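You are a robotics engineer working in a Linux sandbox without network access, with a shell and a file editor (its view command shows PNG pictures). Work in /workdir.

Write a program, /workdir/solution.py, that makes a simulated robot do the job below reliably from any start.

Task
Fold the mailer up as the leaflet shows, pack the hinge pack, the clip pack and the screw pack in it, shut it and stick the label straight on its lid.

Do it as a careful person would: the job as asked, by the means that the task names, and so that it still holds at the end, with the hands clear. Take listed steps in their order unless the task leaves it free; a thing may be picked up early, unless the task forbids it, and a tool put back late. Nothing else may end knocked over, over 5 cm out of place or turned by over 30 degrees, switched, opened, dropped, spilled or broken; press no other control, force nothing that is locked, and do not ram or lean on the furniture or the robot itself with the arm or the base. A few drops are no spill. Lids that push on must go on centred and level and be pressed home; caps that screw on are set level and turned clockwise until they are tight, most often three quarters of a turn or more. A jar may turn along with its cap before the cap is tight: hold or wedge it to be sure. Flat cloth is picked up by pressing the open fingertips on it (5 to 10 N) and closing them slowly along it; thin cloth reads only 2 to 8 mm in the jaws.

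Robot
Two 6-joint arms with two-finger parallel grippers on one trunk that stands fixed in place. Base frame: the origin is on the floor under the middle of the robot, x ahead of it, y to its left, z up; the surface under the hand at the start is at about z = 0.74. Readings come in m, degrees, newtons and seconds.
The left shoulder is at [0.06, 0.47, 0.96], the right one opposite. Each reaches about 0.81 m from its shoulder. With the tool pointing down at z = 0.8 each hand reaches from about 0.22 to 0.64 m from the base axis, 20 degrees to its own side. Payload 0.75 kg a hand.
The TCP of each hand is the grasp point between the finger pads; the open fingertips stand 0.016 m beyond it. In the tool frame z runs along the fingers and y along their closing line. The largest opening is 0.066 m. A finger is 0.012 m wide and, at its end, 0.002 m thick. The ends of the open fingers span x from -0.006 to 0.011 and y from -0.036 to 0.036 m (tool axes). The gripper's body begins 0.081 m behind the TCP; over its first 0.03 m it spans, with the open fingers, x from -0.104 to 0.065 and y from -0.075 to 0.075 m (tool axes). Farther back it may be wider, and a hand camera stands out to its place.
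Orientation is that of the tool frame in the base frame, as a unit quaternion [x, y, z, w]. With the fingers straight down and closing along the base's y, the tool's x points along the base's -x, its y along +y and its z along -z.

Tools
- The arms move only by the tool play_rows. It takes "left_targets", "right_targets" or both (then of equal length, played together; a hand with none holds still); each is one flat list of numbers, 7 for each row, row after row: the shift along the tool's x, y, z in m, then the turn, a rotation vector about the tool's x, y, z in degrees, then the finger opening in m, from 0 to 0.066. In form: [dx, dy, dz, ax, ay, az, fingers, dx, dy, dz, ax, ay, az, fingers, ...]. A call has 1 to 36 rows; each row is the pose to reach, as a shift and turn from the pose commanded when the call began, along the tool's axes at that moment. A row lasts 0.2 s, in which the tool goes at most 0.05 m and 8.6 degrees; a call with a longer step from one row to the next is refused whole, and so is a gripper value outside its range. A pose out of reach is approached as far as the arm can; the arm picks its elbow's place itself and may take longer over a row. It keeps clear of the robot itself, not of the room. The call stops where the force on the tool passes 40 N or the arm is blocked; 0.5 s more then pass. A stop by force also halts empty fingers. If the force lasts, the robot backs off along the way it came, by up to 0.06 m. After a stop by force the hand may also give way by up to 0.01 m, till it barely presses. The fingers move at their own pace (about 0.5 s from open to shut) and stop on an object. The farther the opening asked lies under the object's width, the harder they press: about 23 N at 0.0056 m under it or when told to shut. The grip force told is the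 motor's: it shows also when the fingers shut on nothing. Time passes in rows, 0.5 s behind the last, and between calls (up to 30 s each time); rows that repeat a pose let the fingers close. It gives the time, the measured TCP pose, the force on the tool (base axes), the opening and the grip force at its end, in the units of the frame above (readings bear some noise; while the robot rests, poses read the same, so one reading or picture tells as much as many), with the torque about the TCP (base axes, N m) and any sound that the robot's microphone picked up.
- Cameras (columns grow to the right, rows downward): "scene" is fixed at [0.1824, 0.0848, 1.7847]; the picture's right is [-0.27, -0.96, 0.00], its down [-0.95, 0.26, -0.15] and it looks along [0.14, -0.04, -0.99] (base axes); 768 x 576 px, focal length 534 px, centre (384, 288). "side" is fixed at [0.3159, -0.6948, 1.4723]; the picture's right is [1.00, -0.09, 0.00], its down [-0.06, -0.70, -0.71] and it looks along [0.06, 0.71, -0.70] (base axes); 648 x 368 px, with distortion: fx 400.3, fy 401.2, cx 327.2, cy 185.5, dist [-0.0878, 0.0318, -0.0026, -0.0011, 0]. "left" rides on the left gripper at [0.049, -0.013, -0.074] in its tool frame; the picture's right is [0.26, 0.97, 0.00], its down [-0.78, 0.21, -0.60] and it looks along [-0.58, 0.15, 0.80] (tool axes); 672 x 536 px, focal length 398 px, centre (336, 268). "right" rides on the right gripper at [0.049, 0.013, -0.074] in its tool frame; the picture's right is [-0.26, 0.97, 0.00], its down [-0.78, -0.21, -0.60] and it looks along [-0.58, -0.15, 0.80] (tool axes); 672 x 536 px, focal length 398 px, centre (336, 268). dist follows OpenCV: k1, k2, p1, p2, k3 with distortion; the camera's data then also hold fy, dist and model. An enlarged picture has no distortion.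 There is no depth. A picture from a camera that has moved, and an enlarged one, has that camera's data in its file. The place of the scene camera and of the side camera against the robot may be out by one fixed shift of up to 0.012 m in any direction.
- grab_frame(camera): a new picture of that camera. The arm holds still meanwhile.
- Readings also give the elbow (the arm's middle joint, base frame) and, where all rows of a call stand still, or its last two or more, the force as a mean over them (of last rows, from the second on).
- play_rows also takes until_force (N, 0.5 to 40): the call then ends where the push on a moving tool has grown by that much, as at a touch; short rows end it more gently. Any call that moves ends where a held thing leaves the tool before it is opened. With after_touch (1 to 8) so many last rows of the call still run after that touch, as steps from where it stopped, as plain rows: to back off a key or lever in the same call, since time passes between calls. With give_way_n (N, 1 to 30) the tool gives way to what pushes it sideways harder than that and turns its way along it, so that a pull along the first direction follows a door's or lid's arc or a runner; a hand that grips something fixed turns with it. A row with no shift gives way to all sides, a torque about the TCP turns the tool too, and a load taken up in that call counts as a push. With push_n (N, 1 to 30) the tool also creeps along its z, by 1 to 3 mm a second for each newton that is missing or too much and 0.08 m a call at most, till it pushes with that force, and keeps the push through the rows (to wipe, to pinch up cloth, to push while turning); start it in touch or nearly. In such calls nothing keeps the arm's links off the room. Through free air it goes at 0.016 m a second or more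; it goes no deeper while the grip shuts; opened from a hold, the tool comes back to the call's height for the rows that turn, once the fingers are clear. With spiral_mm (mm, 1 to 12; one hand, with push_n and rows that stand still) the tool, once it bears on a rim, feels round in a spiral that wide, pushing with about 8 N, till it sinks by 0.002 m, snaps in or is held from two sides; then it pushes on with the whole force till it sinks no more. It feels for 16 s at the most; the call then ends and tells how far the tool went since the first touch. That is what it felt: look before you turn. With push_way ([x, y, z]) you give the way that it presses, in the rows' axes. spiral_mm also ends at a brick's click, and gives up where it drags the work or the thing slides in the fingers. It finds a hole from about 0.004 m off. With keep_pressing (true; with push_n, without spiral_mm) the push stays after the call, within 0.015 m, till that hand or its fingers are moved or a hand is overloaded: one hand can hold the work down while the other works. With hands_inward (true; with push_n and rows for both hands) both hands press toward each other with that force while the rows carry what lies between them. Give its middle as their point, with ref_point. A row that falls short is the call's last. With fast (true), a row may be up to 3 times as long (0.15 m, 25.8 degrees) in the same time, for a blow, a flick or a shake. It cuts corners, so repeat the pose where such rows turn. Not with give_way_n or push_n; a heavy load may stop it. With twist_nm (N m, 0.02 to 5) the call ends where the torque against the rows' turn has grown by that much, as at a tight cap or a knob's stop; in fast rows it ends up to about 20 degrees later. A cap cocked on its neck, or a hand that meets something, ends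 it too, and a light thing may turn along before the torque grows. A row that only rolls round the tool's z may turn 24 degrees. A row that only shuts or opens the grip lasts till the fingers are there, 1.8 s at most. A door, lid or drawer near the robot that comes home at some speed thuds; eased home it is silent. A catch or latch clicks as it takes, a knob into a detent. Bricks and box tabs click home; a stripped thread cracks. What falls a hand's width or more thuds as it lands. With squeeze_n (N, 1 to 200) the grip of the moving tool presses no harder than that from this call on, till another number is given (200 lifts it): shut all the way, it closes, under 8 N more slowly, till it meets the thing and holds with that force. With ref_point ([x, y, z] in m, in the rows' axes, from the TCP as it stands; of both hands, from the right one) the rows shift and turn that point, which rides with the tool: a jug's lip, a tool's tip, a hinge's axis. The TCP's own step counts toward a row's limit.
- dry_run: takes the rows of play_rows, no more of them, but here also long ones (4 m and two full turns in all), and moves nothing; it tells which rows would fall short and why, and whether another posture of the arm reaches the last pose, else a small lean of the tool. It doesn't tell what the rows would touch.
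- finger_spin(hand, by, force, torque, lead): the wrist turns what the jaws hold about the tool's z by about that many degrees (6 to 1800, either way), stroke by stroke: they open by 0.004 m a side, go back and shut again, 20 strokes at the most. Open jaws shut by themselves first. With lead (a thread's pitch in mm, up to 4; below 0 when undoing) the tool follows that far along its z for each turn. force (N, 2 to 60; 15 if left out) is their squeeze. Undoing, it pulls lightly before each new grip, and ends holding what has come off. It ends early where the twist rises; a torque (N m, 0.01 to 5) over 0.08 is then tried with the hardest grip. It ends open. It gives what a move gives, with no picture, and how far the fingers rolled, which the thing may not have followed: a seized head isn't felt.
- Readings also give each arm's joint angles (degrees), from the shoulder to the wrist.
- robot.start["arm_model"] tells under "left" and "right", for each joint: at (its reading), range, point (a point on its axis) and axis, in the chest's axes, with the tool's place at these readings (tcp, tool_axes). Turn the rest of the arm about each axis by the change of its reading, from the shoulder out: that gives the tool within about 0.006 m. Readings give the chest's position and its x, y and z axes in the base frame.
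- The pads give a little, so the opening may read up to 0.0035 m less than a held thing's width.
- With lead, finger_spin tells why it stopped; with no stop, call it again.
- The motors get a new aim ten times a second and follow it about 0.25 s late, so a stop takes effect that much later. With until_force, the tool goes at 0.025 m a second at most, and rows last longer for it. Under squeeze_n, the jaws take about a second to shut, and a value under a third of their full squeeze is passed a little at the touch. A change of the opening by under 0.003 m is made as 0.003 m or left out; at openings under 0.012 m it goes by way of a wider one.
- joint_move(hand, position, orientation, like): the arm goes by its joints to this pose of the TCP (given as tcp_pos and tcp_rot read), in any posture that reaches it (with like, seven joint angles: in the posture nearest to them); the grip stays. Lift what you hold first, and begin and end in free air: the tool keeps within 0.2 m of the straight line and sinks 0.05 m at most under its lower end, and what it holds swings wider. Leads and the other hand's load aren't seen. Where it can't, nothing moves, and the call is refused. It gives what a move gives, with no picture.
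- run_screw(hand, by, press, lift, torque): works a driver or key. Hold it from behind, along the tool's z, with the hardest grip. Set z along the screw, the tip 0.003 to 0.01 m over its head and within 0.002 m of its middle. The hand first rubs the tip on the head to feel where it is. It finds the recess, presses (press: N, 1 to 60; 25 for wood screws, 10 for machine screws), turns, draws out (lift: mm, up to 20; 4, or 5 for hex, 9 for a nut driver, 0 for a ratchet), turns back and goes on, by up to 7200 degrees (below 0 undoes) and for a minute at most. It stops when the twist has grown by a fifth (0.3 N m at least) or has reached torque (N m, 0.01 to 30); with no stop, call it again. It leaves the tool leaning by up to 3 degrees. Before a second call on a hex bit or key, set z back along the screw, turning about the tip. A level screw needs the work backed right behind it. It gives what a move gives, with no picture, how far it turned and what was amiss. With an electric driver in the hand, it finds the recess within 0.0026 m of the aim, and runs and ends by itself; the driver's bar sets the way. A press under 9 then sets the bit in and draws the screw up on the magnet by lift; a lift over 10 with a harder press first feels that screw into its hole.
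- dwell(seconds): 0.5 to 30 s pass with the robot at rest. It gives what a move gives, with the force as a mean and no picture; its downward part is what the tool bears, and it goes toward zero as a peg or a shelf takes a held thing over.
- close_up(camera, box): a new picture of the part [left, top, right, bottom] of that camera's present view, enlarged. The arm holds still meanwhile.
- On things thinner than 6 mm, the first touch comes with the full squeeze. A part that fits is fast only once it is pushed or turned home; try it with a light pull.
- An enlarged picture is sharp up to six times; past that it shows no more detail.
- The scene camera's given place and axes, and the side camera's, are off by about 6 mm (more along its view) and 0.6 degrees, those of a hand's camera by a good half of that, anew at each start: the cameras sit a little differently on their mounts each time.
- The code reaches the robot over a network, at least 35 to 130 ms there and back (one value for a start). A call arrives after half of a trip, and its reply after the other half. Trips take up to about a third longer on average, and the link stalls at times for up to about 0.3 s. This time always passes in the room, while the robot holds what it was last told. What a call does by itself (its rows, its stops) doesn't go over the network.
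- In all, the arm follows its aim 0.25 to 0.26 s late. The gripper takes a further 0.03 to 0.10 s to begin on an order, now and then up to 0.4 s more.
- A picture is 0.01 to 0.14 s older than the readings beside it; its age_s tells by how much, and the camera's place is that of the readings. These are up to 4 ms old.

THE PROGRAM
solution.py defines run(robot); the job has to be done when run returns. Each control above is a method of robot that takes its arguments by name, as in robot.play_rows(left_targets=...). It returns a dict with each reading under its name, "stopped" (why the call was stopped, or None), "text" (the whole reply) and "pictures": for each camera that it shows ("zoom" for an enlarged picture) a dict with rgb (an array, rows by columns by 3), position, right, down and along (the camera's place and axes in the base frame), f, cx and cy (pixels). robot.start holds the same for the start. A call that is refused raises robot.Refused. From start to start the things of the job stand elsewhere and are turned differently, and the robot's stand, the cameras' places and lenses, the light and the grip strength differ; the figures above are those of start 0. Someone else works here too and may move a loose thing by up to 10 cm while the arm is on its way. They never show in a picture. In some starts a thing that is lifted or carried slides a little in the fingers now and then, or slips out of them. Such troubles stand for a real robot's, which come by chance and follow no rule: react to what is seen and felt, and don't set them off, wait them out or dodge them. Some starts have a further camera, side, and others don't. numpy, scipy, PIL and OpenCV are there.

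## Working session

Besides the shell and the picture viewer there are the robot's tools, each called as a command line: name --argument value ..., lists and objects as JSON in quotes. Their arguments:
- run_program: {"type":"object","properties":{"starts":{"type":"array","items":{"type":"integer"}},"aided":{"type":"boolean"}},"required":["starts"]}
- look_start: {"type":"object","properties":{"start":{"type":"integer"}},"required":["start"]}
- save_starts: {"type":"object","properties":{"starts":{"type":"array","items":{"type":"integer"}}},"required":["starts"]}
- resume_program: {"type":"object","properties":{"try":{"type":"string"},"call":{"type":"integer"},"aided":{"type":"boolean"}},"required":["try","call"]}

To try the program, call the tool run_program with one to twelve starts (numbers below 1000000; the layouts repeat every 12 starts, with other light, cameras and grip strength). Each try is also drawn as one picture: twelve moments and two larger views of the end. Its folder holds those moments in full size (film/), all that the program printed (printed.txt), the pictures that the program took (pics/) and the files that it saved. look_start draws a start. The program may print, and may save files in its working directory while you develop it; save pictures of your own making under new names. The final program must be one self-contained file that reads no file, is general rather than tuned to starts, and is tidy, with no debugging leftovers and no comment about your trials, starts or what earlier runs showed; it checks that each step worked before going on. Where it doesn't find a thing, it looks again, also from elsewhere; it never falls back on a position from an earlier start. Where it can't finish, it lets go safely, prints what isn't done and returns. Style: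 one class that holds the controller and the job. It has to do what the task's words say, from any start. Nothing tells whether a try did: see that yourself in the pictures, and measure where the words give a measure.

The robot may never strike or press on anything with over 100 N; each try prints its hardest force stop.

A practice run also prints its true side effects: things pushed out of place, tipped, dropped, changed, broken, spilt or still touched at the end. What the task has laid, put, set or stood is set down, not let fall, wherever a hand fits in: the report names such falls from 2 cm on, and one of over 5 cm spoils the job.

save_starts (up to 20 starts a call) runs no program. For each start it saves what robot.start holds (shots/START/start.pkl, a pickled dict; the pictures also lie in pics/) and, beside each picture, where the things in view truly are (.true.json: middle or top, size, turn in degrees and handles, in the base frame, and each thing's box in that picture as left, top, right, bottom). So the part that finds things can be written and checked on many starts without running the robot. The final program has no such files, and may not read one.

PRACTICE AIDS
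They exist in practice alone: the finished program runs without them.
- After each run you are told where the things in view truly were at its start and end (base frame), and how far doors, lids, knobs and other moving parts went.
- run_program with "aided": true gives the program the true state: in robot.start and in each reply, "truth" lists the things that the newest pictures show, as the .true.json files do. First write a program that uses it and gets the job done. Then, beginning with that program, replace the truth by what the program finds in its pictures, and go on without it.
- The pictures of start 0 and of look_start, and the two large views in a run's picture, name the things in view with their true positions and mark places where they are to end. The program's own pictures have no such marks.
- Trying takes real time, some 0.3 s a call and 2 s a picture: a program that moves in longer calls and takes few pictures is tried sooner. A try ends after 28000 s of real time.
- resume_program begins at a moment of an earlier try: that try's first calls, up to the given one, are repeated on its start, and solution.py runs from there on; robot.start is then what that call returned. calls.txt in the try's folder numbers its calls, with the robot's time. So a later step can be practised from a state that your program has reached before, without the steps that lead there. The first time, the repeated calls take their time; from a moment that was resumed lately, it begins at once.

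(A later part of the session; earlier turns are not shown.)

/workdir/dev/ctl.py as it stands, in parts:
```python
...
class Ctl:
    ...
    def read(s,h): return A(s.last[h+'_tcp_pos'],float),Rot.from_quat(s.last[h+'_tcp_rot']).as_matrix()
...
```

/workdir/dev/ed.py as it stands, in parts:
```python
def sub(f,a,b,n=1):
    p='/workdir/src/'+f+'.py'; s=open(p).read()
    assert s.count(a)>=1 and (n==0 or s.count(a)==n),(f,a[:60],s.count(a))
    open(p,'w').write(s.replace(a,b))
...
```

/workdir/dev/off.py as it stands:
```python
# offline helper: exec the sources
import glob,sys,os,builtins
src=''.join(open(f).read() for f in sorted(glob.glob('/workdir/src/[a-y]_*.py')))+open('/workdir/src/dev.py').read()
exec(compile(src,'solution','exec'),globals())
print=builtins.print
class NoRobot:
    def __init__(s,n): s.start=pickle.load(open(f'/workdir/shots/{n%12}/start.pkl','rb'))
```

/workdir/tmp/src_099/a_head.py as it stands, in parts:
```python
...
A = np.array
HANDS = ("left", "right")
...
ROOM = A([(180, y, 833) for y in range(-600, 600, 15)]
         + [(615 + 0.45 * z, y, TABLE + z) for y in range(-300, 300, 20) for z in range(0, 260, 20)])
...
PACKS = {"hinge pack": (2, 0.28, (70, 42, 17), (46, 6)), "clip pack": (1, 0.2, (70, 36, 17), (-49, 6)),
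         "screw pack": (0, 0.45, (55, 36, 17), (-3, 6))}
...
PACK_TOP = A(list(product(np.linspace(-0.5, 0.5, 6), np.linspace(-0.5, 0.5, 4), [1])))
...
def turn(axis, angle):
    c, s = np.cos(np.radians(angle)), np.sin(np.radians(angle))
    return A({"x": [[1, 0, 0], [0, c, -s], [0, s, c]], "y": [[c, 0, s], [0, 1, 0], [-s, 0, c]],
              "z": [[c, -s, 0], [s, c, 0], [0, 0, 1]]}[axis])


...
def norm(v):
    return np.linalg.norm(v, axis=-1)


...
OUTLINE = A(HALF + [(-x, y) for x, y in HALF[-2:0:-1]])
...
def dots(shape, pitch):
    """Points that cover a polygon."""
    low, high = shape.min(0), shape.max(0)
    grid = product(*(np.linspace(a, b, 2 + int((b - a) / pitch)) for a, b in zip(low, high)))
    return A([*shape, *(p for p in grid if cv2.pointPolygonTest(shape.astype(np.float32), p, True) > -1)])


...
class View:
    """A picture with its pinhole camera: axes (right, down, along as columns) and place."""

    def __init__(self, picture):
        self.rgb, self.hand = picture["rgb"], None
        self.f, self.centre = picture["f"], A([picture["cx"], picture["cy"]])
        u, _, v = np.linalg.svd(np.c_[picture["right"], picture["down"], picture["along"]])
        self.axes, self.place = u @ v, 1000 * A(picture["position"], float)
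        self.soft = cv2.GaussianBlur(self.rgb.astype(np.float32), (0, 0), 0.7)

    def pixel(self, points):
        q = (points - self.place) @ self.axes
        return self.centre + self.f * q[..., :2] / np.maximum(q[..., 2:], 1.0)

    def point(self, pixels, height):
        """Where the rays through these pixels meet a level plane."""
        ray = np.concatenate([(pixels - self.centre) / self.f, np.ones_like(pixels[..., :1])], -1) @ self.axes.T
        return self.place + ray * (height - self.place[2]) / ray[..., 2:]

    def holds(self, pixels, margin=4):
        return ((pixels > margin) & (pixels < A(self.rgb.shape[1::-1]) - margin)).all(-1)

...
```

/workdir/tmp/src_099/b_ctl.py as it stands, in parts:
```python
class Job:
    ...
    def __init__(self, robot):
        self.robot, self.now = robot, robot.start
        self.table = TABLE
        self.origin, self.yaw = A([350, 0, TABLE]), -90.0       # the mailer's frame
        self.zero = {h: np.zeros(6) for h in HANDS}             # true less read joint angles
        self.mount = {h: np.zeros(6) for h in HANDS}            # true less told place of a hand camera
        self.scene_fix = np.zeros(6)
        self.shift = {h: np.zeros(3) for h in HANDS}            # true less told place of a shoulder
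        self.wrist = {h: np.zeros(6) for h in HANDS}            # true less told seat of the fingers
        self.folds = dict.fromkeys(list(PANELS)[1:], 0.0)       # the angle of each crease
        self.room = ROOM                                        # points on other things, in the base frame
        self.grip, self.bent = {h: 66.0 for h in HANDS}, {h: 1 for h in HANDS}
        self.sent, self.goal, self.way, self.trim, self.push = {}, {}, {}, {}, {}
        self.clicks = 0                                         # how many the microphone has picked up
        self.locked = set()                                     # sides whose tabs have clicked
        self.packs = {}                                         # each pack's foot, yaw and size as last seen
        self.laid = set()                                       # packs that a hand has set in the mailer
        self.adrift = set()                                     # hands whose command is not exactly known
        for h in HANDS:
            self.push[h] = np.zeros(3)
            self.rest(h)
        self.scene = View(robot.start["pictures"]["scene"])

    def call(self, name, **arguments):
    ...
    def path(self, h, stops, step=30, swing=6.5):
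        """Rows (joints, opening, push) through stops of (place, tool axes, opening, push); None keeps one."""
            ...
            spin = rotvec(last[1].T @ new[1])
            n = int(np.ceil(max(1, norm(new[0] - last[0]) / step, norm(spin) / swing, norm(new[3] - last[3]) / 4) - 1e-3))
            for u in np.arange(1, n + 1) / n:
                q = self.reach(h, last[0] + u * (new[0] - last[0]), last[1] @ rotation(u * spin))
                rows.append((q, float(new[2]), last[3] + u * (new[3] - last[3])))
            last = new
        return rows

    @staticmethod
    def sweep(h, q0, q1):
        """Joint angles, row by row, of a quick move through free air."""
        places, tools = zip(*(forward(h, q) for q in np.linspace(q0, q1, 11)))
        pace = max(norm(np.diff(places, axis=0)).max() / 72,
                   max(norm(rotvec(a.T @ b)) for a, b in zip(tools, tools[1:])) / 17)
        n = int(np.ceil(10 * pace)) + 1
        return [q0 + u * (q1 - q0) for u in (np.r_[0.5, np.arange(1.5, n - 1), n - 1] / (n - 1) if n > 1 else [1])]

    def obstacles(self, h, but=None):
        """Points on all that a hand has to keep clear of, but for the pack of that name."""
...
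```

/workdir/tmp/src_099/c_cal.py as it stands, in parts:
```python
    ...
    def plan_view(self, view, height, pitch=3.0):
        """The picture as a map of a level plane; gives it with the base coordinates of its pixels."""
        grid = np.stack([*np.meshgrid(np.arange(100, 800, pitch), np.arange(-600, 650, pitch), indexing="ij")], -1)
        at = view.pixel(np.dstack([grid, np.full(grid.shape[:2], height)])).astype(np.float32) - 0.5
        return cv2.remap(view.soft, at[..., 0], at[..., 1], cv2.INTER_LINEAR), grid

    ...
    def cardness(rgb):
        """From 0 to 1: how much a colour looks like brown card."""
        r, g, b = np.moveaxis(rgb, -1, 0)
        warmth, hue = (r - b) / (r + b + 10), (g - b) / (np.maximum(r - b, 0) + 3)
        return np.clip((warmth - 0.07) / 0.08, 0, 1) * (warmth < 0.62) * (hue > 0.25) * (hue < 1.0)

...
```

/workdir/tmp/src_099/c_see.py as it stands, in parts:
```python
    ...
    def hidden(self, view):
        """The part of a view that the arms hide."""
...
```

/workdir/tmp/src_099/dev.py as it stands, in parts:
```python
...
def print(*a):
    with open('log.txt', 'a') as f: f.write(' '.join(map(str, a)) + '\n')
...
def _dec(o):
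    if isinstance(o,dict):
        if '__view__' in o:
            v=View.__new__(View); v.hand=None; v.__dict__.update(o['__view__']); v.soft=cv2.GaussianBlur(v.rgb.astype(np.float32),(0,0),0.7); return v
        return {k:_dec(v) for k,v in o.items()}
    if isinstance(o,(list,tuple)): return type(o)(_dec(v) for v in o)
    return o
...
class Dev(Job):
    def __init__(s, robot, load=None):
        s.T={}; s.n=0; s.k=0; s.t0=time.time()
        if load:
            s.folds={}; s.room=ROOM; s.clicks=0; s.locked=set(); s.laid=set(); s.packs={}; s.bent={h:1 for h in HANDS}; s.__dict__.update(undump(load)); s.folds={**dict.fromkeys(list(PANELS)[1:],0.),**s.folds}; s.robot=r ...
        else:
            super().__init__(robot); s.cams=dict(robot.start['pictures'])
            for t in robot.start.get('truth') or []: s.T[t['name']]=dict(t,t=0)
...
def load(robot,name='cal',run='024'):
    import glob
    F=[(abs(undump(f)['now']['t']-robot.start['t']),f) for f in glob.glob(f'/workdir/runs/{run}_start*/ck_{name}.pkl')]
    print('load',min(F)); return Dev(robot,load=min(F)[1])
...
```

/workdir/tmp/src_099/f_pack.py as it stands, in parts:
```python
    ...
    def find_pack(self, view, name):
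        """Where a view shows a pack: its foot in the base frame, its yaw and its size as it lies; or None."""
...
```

save_starts --starts '[139,140,141,142,143,144,145,146,147,148,149,150,151,152,153,154,155,156,157,158]'

```text
shots/139: start.pkl, pics/000_scene.true.json, pics/000_right.true.json, pics/000_left.true.json, pics/000_side.true.json
shots/140: start.pkl, pics/000_scene.true.json, pics/000_right.true.json, pics/000_left.true.json, pics/000_side.true.json
shots/141: start.pkl, pics/000_scene.true.json, pics/000_right.true.json, pics/000_left.true.json, pics/000_side.true.json
shots/142: start.pkl, pics/000_scene.true.json, pics/000_right.true.json, pics/000_left.true.json, pics/000_side.true.json
shots/143: start.pkl, pics/000_scene.true.json, pics/000_right.true.json, pics/000_left.true.json, pics/000_side.true.json
shots/144: start.pkl, pics/000_scene.true.json, pics/000_right.true.json, pics/000_left.true.json, pics/000_side.true.json
shots/145: start.pkl, pics/000_scene.true.json, pics/000_right.true.json, pics/000_left.true.json, pics/000_side.true.json
shots/146: start.pkl, pics/000_scene.true.json, pics/000_right.true.json, pics/000_left.true.json, pics/000_side.true.json
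shots/147: start.pkl, pics/000_scene.true.json, pics/000_right.true.json, pics/000_left.true.json, pics/000_side.true.json
shots/148: start.pkl, pics/000_scene.true.json, pics/000_right.true.json, pics/000_left.true.json, pics/000_side.true.json
shots/149: start.pkl, pics/000_scene.true.json, pics/000_right.true.json, pics/000_left.true.json, pics/000_side.true.json
shots/150: start.pkl, pics/000_scene.true.json, pics/000_right.true.json, pics/000_left.true.json, pics/000_side.true.json
shots/151: start.pkl, pics/000_scene.true.json, pics/000_right.true.json, pics/000_left.true.json, pics/000_side.true.json
shots/152: start.pkl, pics/000_scene.true.json, pics/000_right.true.json, pics/000_left.true.json, pics/000_side.true.json
shots/153: start.pkl, pics/000_scene.true.json, pics/000_right.true.json, pics/000_left.true.json, pics/000_side.true.json
shots/154: start.pkl, pics/000_scene.true.json, pics/000_right.true.json, pics/000_left.true.json, pics/000_side.true.json
shots/155: start.pkl, pics/000_scene.true.json, pics/000_right.true.json, pics/000_left.true.json, pics/000_side.true.json
shots/156: start.pkl, pics/000_scene.true.json, pics/000_right.true.json, pics/000_left.true.json, pics/000_side.true.json
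shots/157: start.pkl, pics/000_scene.true.json, pics/000_right.true.json, pics/000_left.true.json, pics/000_side.true.json
shots/158: start.pkl, pics/000_scene.true.json, pics/000_right.true.json, pics/000_left.true.json, pics/000_side.true.json
```

```bash
cd /workdir && python3 - <<'E'
import cv2,numpy as np,glob
F=['shots/35']+[f'shots/{n}' for n in range(100,159)]
T=[]
for f in F:
    im=cv2.resize(cv2.imread(f+'/pics/000_scene.png'),(192,144),interpolation=cv2.INTER_AREA); cv2.putText(im,f[6:],(2,12),0,.45,(0,255,255),1); T.append(im)
cv2.imwrite('tmp/a.png',np.vstack([np.hstack(T[i:i+10]) for i in range(0,60,10)]))
E
python3 -c "
import json;T=json.load(open('/workdir/shots/35/pics/000_scene.true.json'));print(type(T)); print([t for t in T if t['name'] in('mailer','hinge pack','label')])" | cut -c1-900
```

```text
<class 'dict'>Traceback (most recent call last):
  File "<string>", line 2, in <module>
    import json;T=json.load(open('/workdir/shots/35/pics/000_scene.true.json'));print(type(T)); print([t for t in T if t['name'] in('mailer','hinge pack','label')])
                                                                                                                       ~^^^^^^^^
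TypeError: string indices must be integers, not 'str'
```

View /workdir/tmp/a.png

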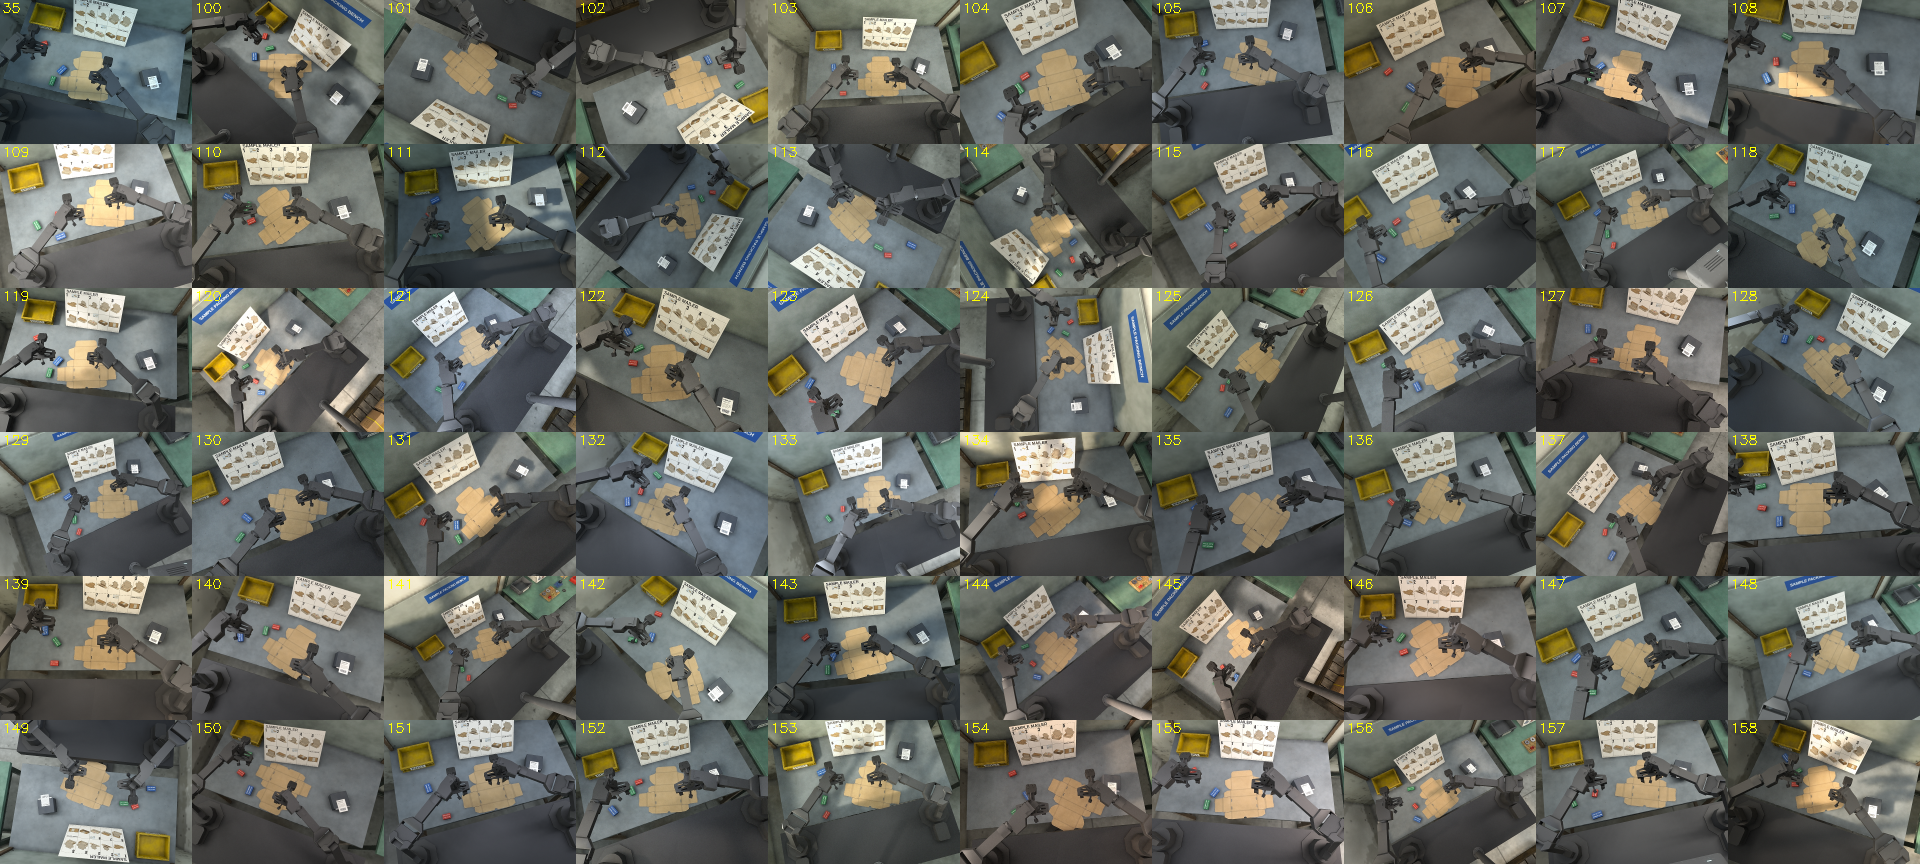

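```bash
cd /workdir && python3 - <<'E'
import json;T=json.load(open('/workdir/shots/35/pics/000_scene.true.json'));print(T.keys())
for t in T['things']:
    if t['name'] in('mailer','hinge pack','label','label feeder','post bin'): print(t)
print([t['name'] for t in T['things']])
E
cat > dev/col.py <<'E'
exec(open('/workdir/dev/off.py').read())
import json
class NR:
    def __init__(s,n): s.start=pickle.load(open(f'/workdir/shots/{n}/start.pkl','rb'))
N=[35]+list(range(100,159))
def truth(n,cam='scene'): return {t['name']:t for t in json.load(open(f'/workdir/shots/{n}/pics/000_{cam}.true.json'))['things']}
E
cat > tmp/c1.py <<'E'
exec(open('/workdir/dev/col.py').read())
for n in N[:60]:
    j=Job(NR(n)); v=j.scene; T=truth(n); m=T['mailer']
    hid=j.hidden(v)
    pts=A([p for p in dots(OUTLINE,8) if cv2.pointPolygonTest(OUTLINE.astype(np.float32),tuple(p),True)>20])
    W=np.c_[pts@turn('z',m['yaw'])[:2,:2].T+A(m['centre'][:2])*1000,np.full(len(pts),743)]
    px=v.pixel(W).astype(int); ok=hid[px[:,1],px[:,0]]==0; C=v.soft[px[ok,1],px[ok,0]]
    col,grid=j.plan_view(v,740,8); reg=(abs(grid-[430,0])<[170,520]).all(-1); P=col[reg]; P=P[P.min(1)>15]
    w=(P[:,0]-P[:,2])/(P[:,0]+P[:,2]); P=P[w<np.percentile(w,60)]; g=np.median(P/P.mean(1,keepdims=True),0)
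    B=C/g; r,gg,b=B.T; wa=(r-b)/(r+b+10); hue=(gg-b)/(r-b+3)
    r,gg,b=C.T; w0=(r-b)/(r+b+10); h0=(gg-b)/(r-b+3)
    print(n,g.round(2),'raw w',np.percentile(w0,[5,50,95]).round(2),'h',np.percentile(h0,[5,50,95]).round(2),'| bal w',np.percentile(wa,[5,50,95]).round(2),'h',np.percentile(hue,[5,50,95]).round(2),'sat',(C.max(1)>250).mean().round(2))
E
python3 tmp/c1.py
```

```text
dict_keys(['time_s', 'things'])
{'name': 'mailer', 'centre': [0.342, 0.01, 0.741], 'size': [0.196, 0.108, 0.003], 'yaw': -81.0, 'tilt': 0, 'foot_top_z': [0.74, 0.743], 'box': [300, 307, 409, 374]}
{'name': 'hinge pack', 'centre': [0.405, 0.233, 0.748], 'size': [0.07, 0.042, 0.017], 'yaw': 148.0, 'tilt': 0, 'foot_top_z': [0.74, 0.757], 'box': [226, 259, 270, 301]}
{'name': 'label', 'centre': [0.455, -0.428, 0.815], 'size': [0.06, 0.085, 0.0], 'yaw': -66.0, 'tilt': 0, 'foot_top_z': [0.814, 0.816], 'box': [591, 303, 638, 357]}
['mailer', 'hinge pack', 'mailer inside', 'clip pack', 'screw pack', 'label', 'mailer right outer wall', 'mailer right wall top', 'mailer right front ear', 'mailer right back ear', 'mailer right inner wall', 'mailer front wall', 'mailer back wall', 'mailer right lid wing', 'mailer lid', 'mailer left inner wall']
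35 [0.83 1.03 1.14] raw w [0.1  0.15 0.16] h [0.74 0.77 0.91] | bal w [0.25 0.29 0.3 ] h [0.47 0.48 0.51] sat 0.0
100 [0.97 1.02 1.  ] raw w [0.22 0.23 0.25] h [0.57 0.59 0.6 ] | bal w [0.23 0.25 0.26] h [0.49 0.51 0.52] sat 0.0
101 [0.95 1.02 1.02] raw w [0.22 0.23 0.24] h [0.59 0.61 0.62] | bal w [0.25 0.26 0.27] h [0.5  0.51 0.52] sat 0.0
102 [0.98 1.03 0.99] raw w [0.23 0.24 0.25] h [0.59 0.6  0.61] | bal w [0.24 0.25 0.26] h [0.51 0.51 0.52] sat 0.0
103 [0.99 1.03 0.98] raw w [0.24 0.25 0.26] h [0.59 0.61 0.63] | bal w [0.23 0.24 0.25] h [0.51 0.53 0.55] sat 0.0
104 [0.95 1.02 1.02] raw w [0.2  0.22 0.22] h [0.6  0.61 0.62] | bal w [0.24 0.25 0.26] h [0.51 0.51 0.53] sat 0.0
105 [0.91 1.01 1.08] raw w [0.15 0.17 0.17] h [0.6  0.61 0.62] | bal w [0.22 0.24 0.25] h [0.48 0.49 0.5 ] sat 0.0
106 [1.04 1.02 0.94] raw w [0.27 0.3  0.31] h [0.53 0.55 0.56] | bal w [0.22 0.26 0.27] h [0.49 0.52 0.53] sat 0.0
107 [0.96 1.01 1.04] raw w [0.21 0.24 0.26] h [0.53 0.55 0.59] | bal w [0.24 0.28 0.3 ] h [0.49 0.5  0.53] sat 0.0
108 [0.93 1.02 1.05] raw w [0.21 0.22 0.28] h [0.56 0.61 0.65] | bal w [0.26 0.28 0.33] h [0.47 0.51 0.54] sat 0.22
109 [0.97 1.01 1.01] raw w [0.16 0.2  0.23] h [0.58 0.68 0.83] | bal w [0.18 0.22 0.25] h [0.52 0.6  0.72] sat 0.89
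110 [0.99 1.03 0.98] raw w [0.25 0.26 0.27] h [0.59 0.61 0.62] | bal w [0.24 0.25 0.26] h [0.51 0.52 0.54] sat 0.0
111 [0.88 1.03 1.1 ] raw w [0.12 0.14 0.22] h [0.65 0.73 0.76] | bal w [0.22 0.24 0.32] h [0.49 0.51 0.52] sat 0.0
112 [0.89 1.02 1.09] raw w [0.16 0.18 0.19] h [0.63 0.65 0.67] | bal w [0.25 0.27 0.28] h [0.48 0.49 0.5 ] sat 0.0
113 [0.91 1.02 1.07] raw w [0.17 0.18 0.19] h [0.61 0.64 0.66] | bal w [0.25 0.26 0.26] h [0.49 0.51 0.52] sat 0.0
114 [0.96 1.03 1.  ] raw w [0.23 0.24 0.26] h [0.59 0.61 0.64] | bal w [0.25 0.26 0.28] h [0.49 0.51 0.53] sat 0.0
115 [0.97 1.01 1.01] raw w [0.22 0.23 0.24] h [0.57 0.58 0.59] | bal w [0.24 0.25 0.26] h [0.51 0.52 0.53] sat 0.0
116 [0.93 1.03 1.05] raw w [0.18 0.19 0.2 ] h [0.63 0.64 0.65] | bal w [0.24 0.25 0.26] h [0.5  0.51 0.52] sat 0.0
117 [0.94 1.03 1.03] raw w [0.19 0.21 0.21] h [0.62 0.63 0.65] | bal w [0.24 0.25 0.26] h [0.5  0.51 0.52] sat 0.0
118 [0.87 1.03 1.09] raw w [0.15 0.16 0.17] h [0.69 0.73 0.77] | bal w [0.25 0.27 0.28] h [0.48 0.5  0.53] sat 0.0
119 [0.97 1.02 1.01] raw w [0.2  0.21 0.22] h [0.58 0.6  0.63] | bal w [0.22 0.23 0.24] h [0.51 0.53 0.55] sat 0.09
120 [1.   1.01 0.99] raw w [0.17 0.23 0.24] h [0.52 0.56 0.72] | bal w [0.16 0.22 0.24] h [0.5  0.53 0.68] sat 0.45
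121 [0.89 1.   1.11] raw w [0.13 0.14 0.14] h [0.57 0.59 0.61] | bal w [0.23 0.24 0.25] h [0.49 0.5  0.52] sat 0.0
122 [0.98 1.03 0.98] raw w [0.25 0.26 0.28] h [0.57 0.6  0.63] | bal w [0.25 0.26 0.27] h [0.48 0.51 0.53] sat 0.0
123 [0.96 1.01 1.03] raw w [0.19 0.2  0.21] h [0.54 0.56 0.58] | bal w [0.23 0.24 0.24] h [0.49 0.51 0.52] sat 0.0
124 [0.95 1.01 1.04] raw w [0.21 0.21 0.23] h [0.57 0.58 0.59] | bal w [0.25 0.26 0.27] h [0.5  0.51 0.52] sat 0.0
125 [0.97 1.04 0.99] raw w [0.24 0.25 0.26] h [0.62 0.64 0.65] | bal w [0.25 0.25 0.26] h [0.51 0.52 0.53] sat 0.0
126 [0.94 1.01 1.05] raw w [0.18 0.19 0.21] h [0.58 0.61 0.63] | bal w [0.24 0.25 0.26] h [0.5  0.52 0.54] sat 0.0
127 [1.01 1.   0.99] raw w [0.25 0.26 0.27] h [0.51 0.53 0.55] | bal w [0.24 0.25 0.26] h [0.51 0.53 0.54] sat 0.0
128 [0.91 1.02 1.07] raw w [0.16 0.18 0.19] h [0.62 0.64 0.66] | bal w [0.23 0.26 0.26] h [0.48 0.5  0.51] sat 0.0
129 [0.92 1.01 1.06] raw w [0.18 0.19 0.2 ] h [0.6  0.61 0.62] | bal w [0.24 0.25 0.26] h [0.5  0.51 0.52] sat 0.0
130 [0.92 1.01 1.07] raw w [0.   0.19 0.2 ] h [0.57 0.61 0.65] | bal w [0.07 0.25 0.27] h [0.36 0.51 0.53] sat 0.0
131 [0.98 1.01 1.  ] raw w [0.24 0.25 0.26] h [0.55 0.57 0.58] | bal w [0.25 0.26 0.27] h [0.51 0.52 0.54] sat 0.0
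132 [0.89 1.   1.1 ] raw w [0.15 0.16 0.17] h [0.6  0.62 0.63] | bal w [0.25 0.26 0.27] h [0.5  0.51 0.52] sat 0.0
133 [0.92 1.01 1.07] raw w [0.15 0.16 0.17] h [0.59 0.6  0.61] | bal w [0.23 0.23 0.24] h [0.5  0.51 0.51] sat 0.0
134 [0.98 1.02 1.  ] raw w [0.24 0.26 0.29] h [0.53 0.55 0.57] | bal w [0.25 0.27 0.3 ] h [0.48 0.5  0.52] sat 0.0
135 [0.93 1.01 1.06] raw w [0.19 0.2  0.21] h [0.57 0.59 0.6 ] | bal w [0.25 0.25 0.26] h [0.5  0.51 0.52] sat 0.0
136 [0.94 1.02 1.03] raw w [0.2  0.21 0.22] h [0.62 0.63 0.64] | bal w [0.24 0.25 0.26] h [0.51 0.52 0.53] sat 0.0
137 [0.99 1.01 0.99] raw w [0.24 0.25 0.26] h [0.54 0.55 0.56] | bal w [0.24 0.25 0.26] h [0.5  0.51 0.52] sat 0.0
138 [0.94 1.02 1.04] raw w [0.2  0.21 0.21] h [0.6  0.61 0.62] | bal w [0.24 0.25 0.26] h [0.5  0.51 0.52] sat 0.0
139 [1.01 1.02 0.97] raw w [0.25 0.27 0.28] h [0.57 0.57 0.58] | bal w [0.23 0.25 0.26] h [0.51 0.52 0.53] sat 0.0
140 [0.97 1.01 1.02] raw w [0.22 0.22 0.23] h [0.55 0.56 0.57] | bal w [0.24 0.25 0.26] h [0.5  0.51 0.52] sat 0.0
141 [0.98 1.02 1.01] raw w [0.23 0.24 0.25] h [0.57 0.58 0.59] | bal w [0.24 0.25 0.26] h [0.51 0.52 0.53] sat 0.0
142 [0.94 1.03 1.03] raw w [0.13 0.21 0.22] h [0.63 0.64 0.66] | bal w [0.17 0.25 0.26] h [0.47 0.51 0.52] sat 0.0
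143 [0.92 1.02 1.06] raw w [0.18 0.23 0.25] h [0.6  0.61 0.66] | bal w [0.24 0.29 0.31] h [0.49 0.5  0.52] sat 0.0
144 [0.97 1.   1.02] raw w [0.23 0.24 0.25] h [0.5  0.52 0.53] | bal w [0.25 0.26 0.27] h [0.49 0.5  0.52] sat 0.0
145 [1.04 1.01 0.95] raw w [0.24 0.26 0.27] h [0.52 0.55 0.57] | bal w [0.2  0.22 0.23] h [0.53 0.55 0.58] sat 0.0
146 [1.01 1.   0.99] raw w [0.23 0.25 0.26] h [0.49 0.5  0.51] | bal w [0.22 0.24 0.26] h [0.49 0.5  0.51] sat 0.0
147 [0.93 1.02 1.04] raw w [0.19 0.2  0.21] h [0.6  0.62 0.64] | bal w [0.24 0.25 0.26] h [0.5  0.51 0.53] sat 0.0
148 [0.93 1.02 1.05] raw w [0.17 0.18 0.19] h [0.62 0.63 0.64] | bal w [0.23 0.24 0.25] h [0.51 0.52 0.53] sat 0.0
149 [0.94 1.01 1.05] raw w [0.14 0.18 0.19] h [0.58 0.59 0.6 ] | bal w [0.19 0.23 0.24] h [0.49 0.51 0.51] sat 0.0
150 [0.98 1.01 1.01] raw w [0.21 0.24 0.25] h [0.54 0.55 0.56] | bal w [0.23 0.25 0.26] h [0.5  0.52 0.53] sat 0.0
151 [0.92 1.   1.08] raw w [0.17 0.18 0.19] h [0.58 0.6  0.61] | bal w [0.24 0.25 0.26] h [0.51 0.52 0.52] sat 0.0
152 [0.94 1.02 1.04] raw w [0.18 0.2  0.21] h [0.6  0.62 0.64] | bal w [0.23 0.25 0.26] h [0.5  0.52 0.54] sat 0.0
153 [0.96 1.03 1.  ] raw w [0.21 0.23 0.24] h [0.61 0.63 0.66] | bal w [0.23 0.25 0.26] h [0.49 0.51 0.53] sat 0.0
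154 [1.02 1.   0.98] raw w [0.26 0.27 0.28] h [0.49 0.51 0.52] | bal w [0.24 0.25 0.26] h [0.5  0.52 0.53] sat 0.0
155 [0.98 1.   1.03] raw w [0.21 0.22 0.23] h [0.51 0.53 0.54] | bal w [0.23 0.24 0.25] h [0.51 0.52 0.53] sat 0.0
156 [1.   1.01 0.99] raw w [0.23 0.26 0.27] h [0.54 0.55 0.58] | bal w [0.22 0.25 0.26] h [0.51 0.52 0.55] sat 0.0
157 [0.96 1.02 1.02] raw w [0.21 0.22 0.22] h [0.57 0.58 0.59] | bal w [0.24 0.25 0.25] h [0.5  0.51 0.52] sat 0.0
158 [1.01 1.02 0.97] raw w [0.26 0.28 0.29] h [0.55 0.56 0.58] | bal w [0.25 0.26 0.28] h [0.51 0.52 0.53] sat 0.02
```

```bash
cd /workdir && cat > tmp/c2.py <<'E'
exec(open('/workdir/dev/col.py').read())
for run in ('099_start35','099_start27','099_start24'):
  for cam in ('scene','zoom','left','right'):
    F=sorted(glob.glob(f'/workdir/runs/{run}/pics/*_{cam}.png')); o=[]
    for f in F[::max(1,len(F)//7)]:
        d=json.load(open(f[:-3]+'json')); d['rgb']=cv2.imread(f)[:,:,::-1]
        try: v=View(d)
        except KeyError as e: print(d.keys()); raise
        grid=np.stack(np.meshgrid(np.arange(260,600,4.),np.arange(-520,520,4.),740.),-1).reshape(-1,3)
        px=v.pixel(grid); ok=v.holds(px)&((grid-v.place)@v.axes[:,2]>20); P=v.soft[px[ok,1].astype(int),px[ok,0].astype(int)]; P=P[P.min(1)>15]
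        if len(P)<50: continue
        w=(P[:,0]-P[:,2])/(P[:,0]+P[:,2]); P=P[w<np.percentile(w,40)]; g=np.median(P/P.mean(1,keepdims=True),0)
        o.append(f'{g[0]:.2f}/{g[2]:.2f}({np.median(P):.0f})')
    print(run,cam,len(F),' '.join(o))
E
python3 tmp/c2.py
```

```text
099_start35 scene 2 0.82/1.15(93) 0.84/1.13(109)
099_start35 zoom 1 0.88/1.09(107)
099_start35 left 1 0.96/1.01(124)
099_start35 right 1 0.93/1.04(98)
099_start27 scene 17 0.94/1.04(132) 0.94/1.04(124) 0.94/1.04(124) 0.94/1.04(124) 0.94/1.04(124) 0.94/1.04(124) 0.94/1.04(123) 0.94/1.04(124) 0.94/1.04(125)
099_start27 zoom 49 0.94/1.04(113) 0.94/1.04(119) 0.94/1.04(110) 0.94/1.04(112) 0.94/1.04(112) 0.94/1.04(112) 0.95/1.04(110)
099_start27 left 24 0.97/1.01(126) 0.98/1.01(125) 0.98/1.01(115) 0.98/1.01(102) 0.97/1.01(113) 0.98/1.01(111) 0.97/1.01(126) 0.96/1.02(101)
099_start27 right 18 0.94/1.05(109) 0.95/1.03(135) 0.94/1.04(108) 0.94/1.04(115) 0.94/1.04(119) 0.94/1.04(131) 0.94/1.04(118) 0.96/1.03(100) 0.94/1.05(115)
099_start24 scene 24 0.99/0.97(113) 0.99/0.97(118) 0.99/0.97(118) 0.99/0.97(117) 0.99/0.97(118) 0.99/0.97(117) 0.99/0.97(117) 0.99/0.97(118)
099_start24 zoom 49 0.99/0.97(98) 0.99/0.97(93) 0.99/0.97(95) 0.99/0.97(96) 0.99/0.97(97) 0.99/0.97(98) 0.99/0.97(98)
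099_start24 left 33 0.95/1.02(96) 0.96/1.02(102) 0.96/1.02(117) 0.96/1.01(88) 0.96/1.01(100) 0.95/1.02(105) 0.96/1.02(109) 0.96/1.01(99) 0.96/1.01(98)
099_start24 right 18 0.95/1.02(108) 0.96/1.02(124) 0.95/1.02(114) 0.95/1.02(107) 0.95/1.02(117) 0.96/1.02(124) 0.96/1.02(106) 0.97/1.01(96) 0.95/1.02(114)
```

```bash
cd /workdir && cat dev/ed.py && python3 - <<'E'
import sys; sys.path.insert(0,'dev')
from ed import *
sub('a_head','''    def __init__(self, picture):
        self.rgb, self.hand = picture["rgb"], None''','''    def __init__(self, picture, cast=1):
        self.rgb, self.hand, self.cast = picture["rgb"], None, cast''')
sub('a_head','''(0, 0), 0.7)

    def pixel''','''(0, 0), 0.7) / cast

    def pixel''')
sub('b_ctl','''        self.scene = View(robot.start["pictures"]["scene"])
''' if 'self.scene = View' in open('src/b_ctl.py').read() else '', '') if False else None
E
grep -n 'View(' src/*.py
```

```text
def sub(f,a,b,n=1):
    p='/workdir/src/'+f+'.py'; s=open(p).read()
    assert s.count(a)>=1 and (n==0 or s.count(a)==n),(f,a[:60],s.count(a))
    open(p,'w').write(s.replace(a,b))
def func(f,name,new):
    import re
    p='/workdir/src/'+f+'.py'; s=open(p).read()
    m=re.search(r'^    def '+name+r'\(.*?(?=^    def |^    @|^    # ---|\Z)',s,re.S|re.M); assert m,name
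    last=m.end()==len(s)
    open(p,'w').write(s[:m.start()]+(new.strip('\n')+('\n' if last else '\n\n') if new.strip() else '')+s[m.end():])
src/b_ctl.py:24:        self.scene = View(robot.start["pictures"]["scene"])
src/c_cal.py:5:            view = View(self.call("grab_frame", camera="scene")["pictures"]["scene"])
src/c_cal.py:11:            view = View(self.call("close_up", camera="scene", box=box)["pictures"]["zoom"])
src/c_cal.py:17:        view = View(self.call("grab_frame", camera=h)["pictures"][h])
src/dev.py:55:                C=View(s.cams[c]); P=s.world(at); u,v=C.pixel(P); hh,ww=C.rgb.shape[:2]
```

```bash
cd /workdir && python3 - <<'E'
import sys; sys.path.insert(0,'dev')
from ed import *
sub('b_ctl','''        self.scene = View(robot.start["pictures"]["scene"])
''','''        self.scene = View(robot.start["pictures"]["scene"])
        self.cast = {camera: self.colour_cast(View(robot.start["pictures"][camera])) for camera in ("scene", *HANDS)}
''')
sub('c_cal','["pictures"]["scene"])','["pictures"]["scene"], self.cast["scene"])')
sub('c_cal','["pictures"]["zoom"])','["pictures"]["zoom"], self.cast["scene"])')
sub('c_cal','["pictures"][h])','["pictures"][h], self.cast[h])')
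sub('c_cal','''    @staticmethod
    def cardness(rgb):
        """From 0 to 1: how much a colour looks like brown card."""''','''    def colour_cast(self, view):
        """The tint that light and camera give to the grey table, which is the least warm thing about the work place."""
        colours, grid = self.plan_view(view, self.table, 6.0)
        colours = colours[(abs(grid - [430, 0]) < [170, 520]).all(-1) & (colours.min(2) > 30)]
        tints = colours / colours.mean(1, keepdims=True)
        coolest = tints[np.argsort(tints[:, 0] - tints[:, 2])[:len(tints) // 2]]
        return np.median(coolest, 0) if len(coolest) else 1

    @staticmethod
    def cardness(rgb):
        """From 0 to 1: how much a colour looks like brown card."""''')
sub('c_cal','(warmth - 0.07) / 0.08','(warmth - 0.08) / 0.08')
sub('dev',"v.hand=None; v.__dict__.update(o['__view__']); v.soft=cv2.GaussianBlur(v.rgb.astype(np.float32),(0,0),0.7)","v.hand=None; v.cast=1; v.__dict__.update(o['__view__']); v.soft=cv2.GaussianBlur(v.rgb.astype(np.float32),(0,0),0.7)/v.cast")
sub('dev',"s.folds={}; s.room=ROOM;","s.folds={}; s.cast=dict.fromkeys(('scene',*HANDS),1); s.room=ROOM;")
E
cat > tmp/c3.py <<'E'
exec(open('/workdir/dev/col.py').read())
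from multiprocessing import Pool
def one(n):
    j=Job(NR(n)); T=truth(n); pic=j.robot.start['pictures']
    v=View(pic['scene'],j.cast['scene']); hid=j.hidden(v); o=[]
    for name in PACKS:
        t=T.get(name)
        if not t: o.append('  -   '); continue
        c=A(t['centre'])*1000; px=v.pixel(c+[0,0,8]+(PACK_TOP*[70,42,0])@turn('z',t['yaw']).T).astype(int)
        h=hid[px[:,1].clip(0,575),px[:,0].clip(0,767)].mean(); f=j.find_pack(v,name)
        ch=PACKS[name][0]; P=v.soft[px[:,1].clip(0,575),px[:,0].clip(0,767)]; ex=(P[:,ch]-np.delete(P,ch,1).max(1))/(P[:,ch]+20)
        o.append(('hid' if h>0 else '')+(f'{norm(f[0][:2]-c[:2]):4.0f}' if f else ' none')+f'/{np.percentile(ex,70):.2f}')
    return f"{n} cam {v.place.round()} cast L{j.cast['left'].round(2)} R{j.cast['right'].round(2)} "+' '.join(o)
with Pool(6) as p:
    for l in p.map(one,N): print(l)
E
nproc; python3 tmp/c3.py
```

```text
2
35 cam [ 225.  -64. 1848.] cast L[0.96 1.03 1.01] R[0.93 1.03 1.04]    9/0.31   11/0.27 hid   7/0.44
100 cam [ 198. -182. 1789.] cast L[0.96 1.03 1.01] R[0.99 1.02 0.98]   20/0.25   19/0.26 hid  20/0.60
101 cam [ 583.  139. 1841.] cast L[0.95 1.02 1.02] R[0.95 1.02 1.03] hid   9/0.31    5/0.25 hid   7/0.57
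102 cam [ 518.  -87. 1850.] cast L[0.99 1.02 0.98] R[1.   1.02 0.98]   17/0.25   22/0.10 hid  16/0.56
103 cam [ 204.  105. 1799.] cast L[0.96 1.04 1.  ] R[1.03 1.02 0.95] hid  20/0.20 hid none/-0.04 hid  20/0.43
104 cam [ 258.  156. 1807.] cast L[0.94 1.02 1.04] R[0.9  1.03 1.07] hid  25/0.30 hid   7/0.27    8/0.42
105 cam [ 208.  -39. 1856.] cast L[0.88 1.02 1.1 ] R[0.91 1.02 1.07] hid  21/0.23 hid  18/0.15   19/0.36
106 cam [  52.  245. 2076.] cast L[0.94 1.03 1.03] R[1.   1.02 0.99] hid  24/0.29 hid  26/-0.03   30/0.37
107 cam [ 255.  -77. 1852.] cast L[0.94 1.02 1.04] R[0.94 1.02 1.04] hid   5/0.23 hid none/0.01   11/0.53
108 cam [ 236.  -35. 1797.] cast L[0.92 1.02 1.06] R[0.93 1.01 1.07]  none/0.13   15/0.24   15/0.38
109 cam [  36.  107. 2108.] cast L[0.93 1.02 1.05] R[0.93 1.02 1.04] hid   9/0.24 hid   6/0.12 hid none/0.06
110 cam [ 200.   45. 1812.] cast L[1.01 1.03 0.96] R[1.   1.02 0.98] hid  14/0.32 hid none/0.00 hid  12/0.53
111 cam [ 192.  112. 1797.] cast L[0.88 1.02 1.1 ] R[1.03 1.03 0.94] hid  11/0.29 hid   5/0.21 hid none/0.09
112 cam [ 438. -176. 1800.] cast L[0.91 1.03 1.06] R[0.91 1.03 1.06]    5/0.30    9/0.25   13/0.58
113 cam [ 562.  201. 1838.] cast L[0.79 1.04 1.17] R[0.91 1.02 1.07]   15/0.29   16/0.23   17/0.49
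114 cam [ 444.  146. 1857.] cast L[0.98 1.03 0.99] R[0.98 1.02 0.99]   14/0.26   13/0.25   13/0.37
115 cam [  40.  309. 2082.] cast L[0.99 1.01 0.99] R[0.97 1.02 1.01] hid   5/0.32 hid  40/0.14 hid   4/0.35
116 cam [  66.  198. 2121.] cast L[0.96 1.03 1.01] R[0.84 1.04 1.12] hid  13/0.25 hid   9/0.27    7/0.56
117 cam [ -19.  240. 2127.] cast L[0.93 1.02 1.04] R[0.99 1.01 1.  ] hid  16/0.32 hid  17/0.17 hid  16/0.37
118 cam [ 261. -110. 1787.] cast L[0.98 1.03 0.99] R[0.96 1.03 1.01] hid   4/0.20   11/0.26 hid   7/0.56
119 cam [   5.  -92. 2152.] cast L[0.96 1.03 1.01] R[1.   1.03 0.97] hid  21/0.30   21/0.13 hid  17/0.07
120 cam [ 218.   38. 1794.] cast L[1.02 1.   0.98] R[1.   1.01 0.99]   11/0.20   14/0.21 hid  12/0.28
121 cam [ 142.  215. 1759.] cast L[0.89 1.   1.11] R[0.89 1.   1.11] hid   8/0.23 hid  11/0.24 hid none/0.06
122 cam [ 143. -104. 1786.] cast L[0.96 1.03 1.01] R[0.98 1.03 0.99] hid  25/0.31 hid  11/0.27   16/0.47
123 cam [ 241.  250. 1787.] cast L[0.95 1.01 1.04] R[0.91 1.01 1.08] hid   3/0.25 hid none/0.03 hid  11/0.05
124 cam [ 336. -138. 1810.] cast L[0.94 1.02 1.04] R[0.94 1.02 1.04] hid   9/0.29   17/0.23 hid  12/0.46
125 cam [ 221.  379. 1792.] cast L[0.95 1.04 1.01] R[1.   1.03 0.98] hid  12/0.31 hid  30/0.00 hid   8/0.53
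126 cam [ 177.  208. 1822.] cast L[0.93 1.02 1.06] R[0.93 1.02 1.05]    6/0.18 hid  16/0.00 hid none/0.05
127 cam [ 254.  -22. 1818.] cast L[0.93 1.03 1.03] R[1.   1.01 0.98] hid   8/0.32 hid   6/-0.03 hid   7/0.56
128 cam [ 110.  -95. 1762.] cast L[0.92 1.02 1.06] R[0.94 1.03 1.03] hid  17/0.31   19/0.18   22/0.46
129 cam [  28.  210. 2147.] cast L[0.94 1.02 1.04] R[0.94 1.02 1.04] hid  14/0.30 hid  13/0.27 hid  10/0.55
130 cam [  46.  135. 2092.] cast L[0.9 1.  1.1] R[0.99 0.99 1.02] hid  32/0.26 hid  29/0.13   34/0.17
131 cam [ 243.  121. 1844.] cast L[0.99 1.   1.01] R[1.   1.01 0.99] hid   4/0.31    6/0.27 hid   9/0.56
132 cam [ 161.  -98. 1780.] cast L[0.93 1.   1.07] R[0.89 1.   1.11]   14/0.27   19/0.20 hid  21/0.54
133 cam [ 286.  124. 1799.] cast L[0.97 1.01 1.02] R[0.95 1.   1.04] hid none/-0.06 hid   5/0.23 hid   4/0.52
134 cam [  37.   77. 1762.] cast L[0.96 1.01 1.04] R[0.98 1.01 1.01] hid none/0.02 hid  49/-0.06 hid  19/0.34
135 cam [ 132.  236. 1763.] cast L[0.94 1.   1.05] R[0.93 1.   1.07] hid none/-0.00 hid  11/0.24 hid none/0.05
136 cam [ 201.   65. 1802.] cast L[0.9  1.03 1.06] R[0.97 1.03 1.  ] hid  18/0.18 hid none/-0.03 hid  14/0.57
137 cam [ 244.  336. 1810.] cast L[0.93 1.02 1.05] R[0.93 1.02 1.05] hid   8/0.20 hid   7/0.16    6/0.50
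138 cam [  15.   50. 1786.] cast L[0.93 1.02 1.05] R[0.94 1.02 1.04]    3/0.26 hid   5/0.27    2/0.47
139 cam [ 127.  -22. 1793.] cast L[0.96 1.03 1.01] R[1.01 1.02 0.97] hid  29/0.30   22/0.21   24/0.58
140 cam [ 209.   18. 1802.] cast L[0.94 1.03 1.04] R[0.93 1.02 1.05] hid  17/0.29    5/0.22    4/0.50
141 cam [ 133.  229. 1794.] cast L[0.97 1.02 1.01] R[0.94 1.02 1.04] hid  48/0.17 hid  25/0.26 hid   8/0.45
142 cam [ 113. -280. 2087.] cast L[0.93 1.03 1.04] R[0.97 1.02 1.01] hid  28/0.14 hid   9/0.17 hid  23/0.60
143 cam [  61.   48. 2170.] cast L[0.9  1.04 1.07] R[0.95 1.03 1.03] hid  14/0.24 hid   3/0.23 hid   3/0.45
144 cam [ 167.  217. 1757.] cast L[0.92 1.02 1.06] R[0.92 1.01 1.07]    9/0.28    5/0.19    4/0.46
145 cam [ 274.   93. 1800.] cast L[1.02 1.01 0.97] R[1.   1.01 0.99] hid  12/0.20 hid none/-0.05 hid  25/0.31
146 cam [  80.   57. 1779.] cast L[0.93 1.01 1.07] R[0.93 1.02 1.04] hid none/-0.09 hid  27/0.27   25/0.47
147 cam [ 159.  197. 1778.] cast L[0.9  1.03 1.07] R[0.93 1.02 1.04] hid  17/0.27 hid   9/0.21 hid   4/0.50
148 cam [ 101.  226. 1748.] cast L[0.9  1.03 1.08] R[0.95 1.01 1.04] hid  13/0.29 hid none/-0.05 hid  16/0.15
149 cam [ 542.   28. 1850.] cast L[0.94 1.   1.05] R[0.94 1.01 1.06] hid  32/0.32 hid  26/0.24 hid  27/0.08
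150 cam [  64. -117. 2164.] cast L[0.95 1.02 1.03] R[0.94 1.02 1.04]   24/0.12 hid none/0.00 hid  25/0.49
151 cam [ -77.  141. 2081.] cast L[0.91 1.   1.09] R[0.91 1.   1.1 ] hid  20/0.22 hid none/-0.06 hid  15/0.38
152 cam [  78.  134. 1762.] cast L[0.92 1.03 1.05] R[0.9  1.02 1.08] hid  13/0.28 hid  20/0.17   17/0.59
153 cam [  50.   39. 2179.] cast L[0.96 1.04 1.  ] R[0.95 1.03 1.01] hid  25/0.26 hid  20/0.18   17/0.54
154 cam [ 272.   58. 1794.] cast L[0.93 1.01 1.06] R[0.94 1.02 1.04] hid  16/0.20 hid  25/0.01    8/0.48
155 cam [  94.  -34. 1815.] cast L[0.98 1.02 1.  ] R[1.   1.01 0.99]   16/0.30   17/0.27 hid none/0.15
156 cam [ 200.  144. 1778.] cast L[0.99 1.01 1.  ] R[0.96 1.01 1.04]    9/0.31   11/0.21    9/0.58
157 cam [-106.  136. 2056.] cast L[0.96 1.01 1.03] R[0.94 1.02 1.05]    3/0.32 hid  20/0.22 hid  12/0.44
158 cam [ 198.  -37. 1808.] cast L[1.02 1.03 0.95] R[1.06 1.03 0.92] hid  17/0.15 hid  22/0.10 hid  17/0.11
```

```bash
cd /workdir && cat > tmp/c4.py <<'E'
exec(open('/workdir/dev/col.py').read())
R={k:[] for k in PACKS}; BG={k:[] for k in PACKS}; tiles=[]
for n in N:
  j=Job(NR(n)); pic=j.robot.start['pictures']
  for cam in ('left','scene'):
    T=truth(n,cam); v=View(pic[cam],j.cast[cam])
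    ground=v.point(np.moveaxis(np.indices(v.soft.shape[:2])[::-1],0,-1).astype(float),757)
    reg=(abs(ground[...,:2]-[430,0])<[200,560]).all(-1)
    for name in PACKS:
        ch=PACKS[name][0]; own=v.soft[...,ch]; ex=(own-np.delete(v.soft,ch,2).max(2))/(own+20); t=T.get(name); bg=reg.copy()
        if t:
            l,u,r,b=map(int,t['box']); l=max(l,0);u=max(u,0); P=ex[u:b,l:r]; bg[max(0,u-25):b+25,max(0,l-25):r+25]=0
            if cam=='left' and P.size>1500 and l>0 and u>0 and r<671 and b<535: 
                R[name].append((round(float(np.percentile(P,85)),2),n))
                if n in (109,120,113,35,158,145,107,108,131): tiles.append(cv2.resize(np.hstack([v.soft[u:b,l:r,::-1].clip(0,255),np.dstack([P*400]*3).clip(0,255)]).astype(np.uint8),(300,150)))
        if bg.sum()>100: BG[name].append((round(float(cv2.erode(np.float32(ex*bg),np.ones((5,5))).max()),2),n,cam[0]))
for k in PACKS: print(k,len(R[k]),sorted(R[k])[:8],sorted(R[k])[len(R[k])//2]); print('   bg',sorted(BG[k])[-10:])
tiles+=[0*tiles[0]]*(-len(tiles)%5); cv2.imwrite('tmp/a.png',np.vstack([np.hstack(tiles[i:i+5]) for i in range(0,len(tiles),5)]))
E
python3 tmp/c4.py
```

```text
Traceback (most recent call last):
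  File "/workdir/tmp/c4.py", line 12, in <module>
    l,u,r,b=map(int,t['box']); l=max(l,0);u=max(u,0); P=ex[u:b,l:r]; bg[max(0,u-25):b+25,max(0,l-25):r+25]=0
                    ~^^^^^^^
KeyError: 'box'
```

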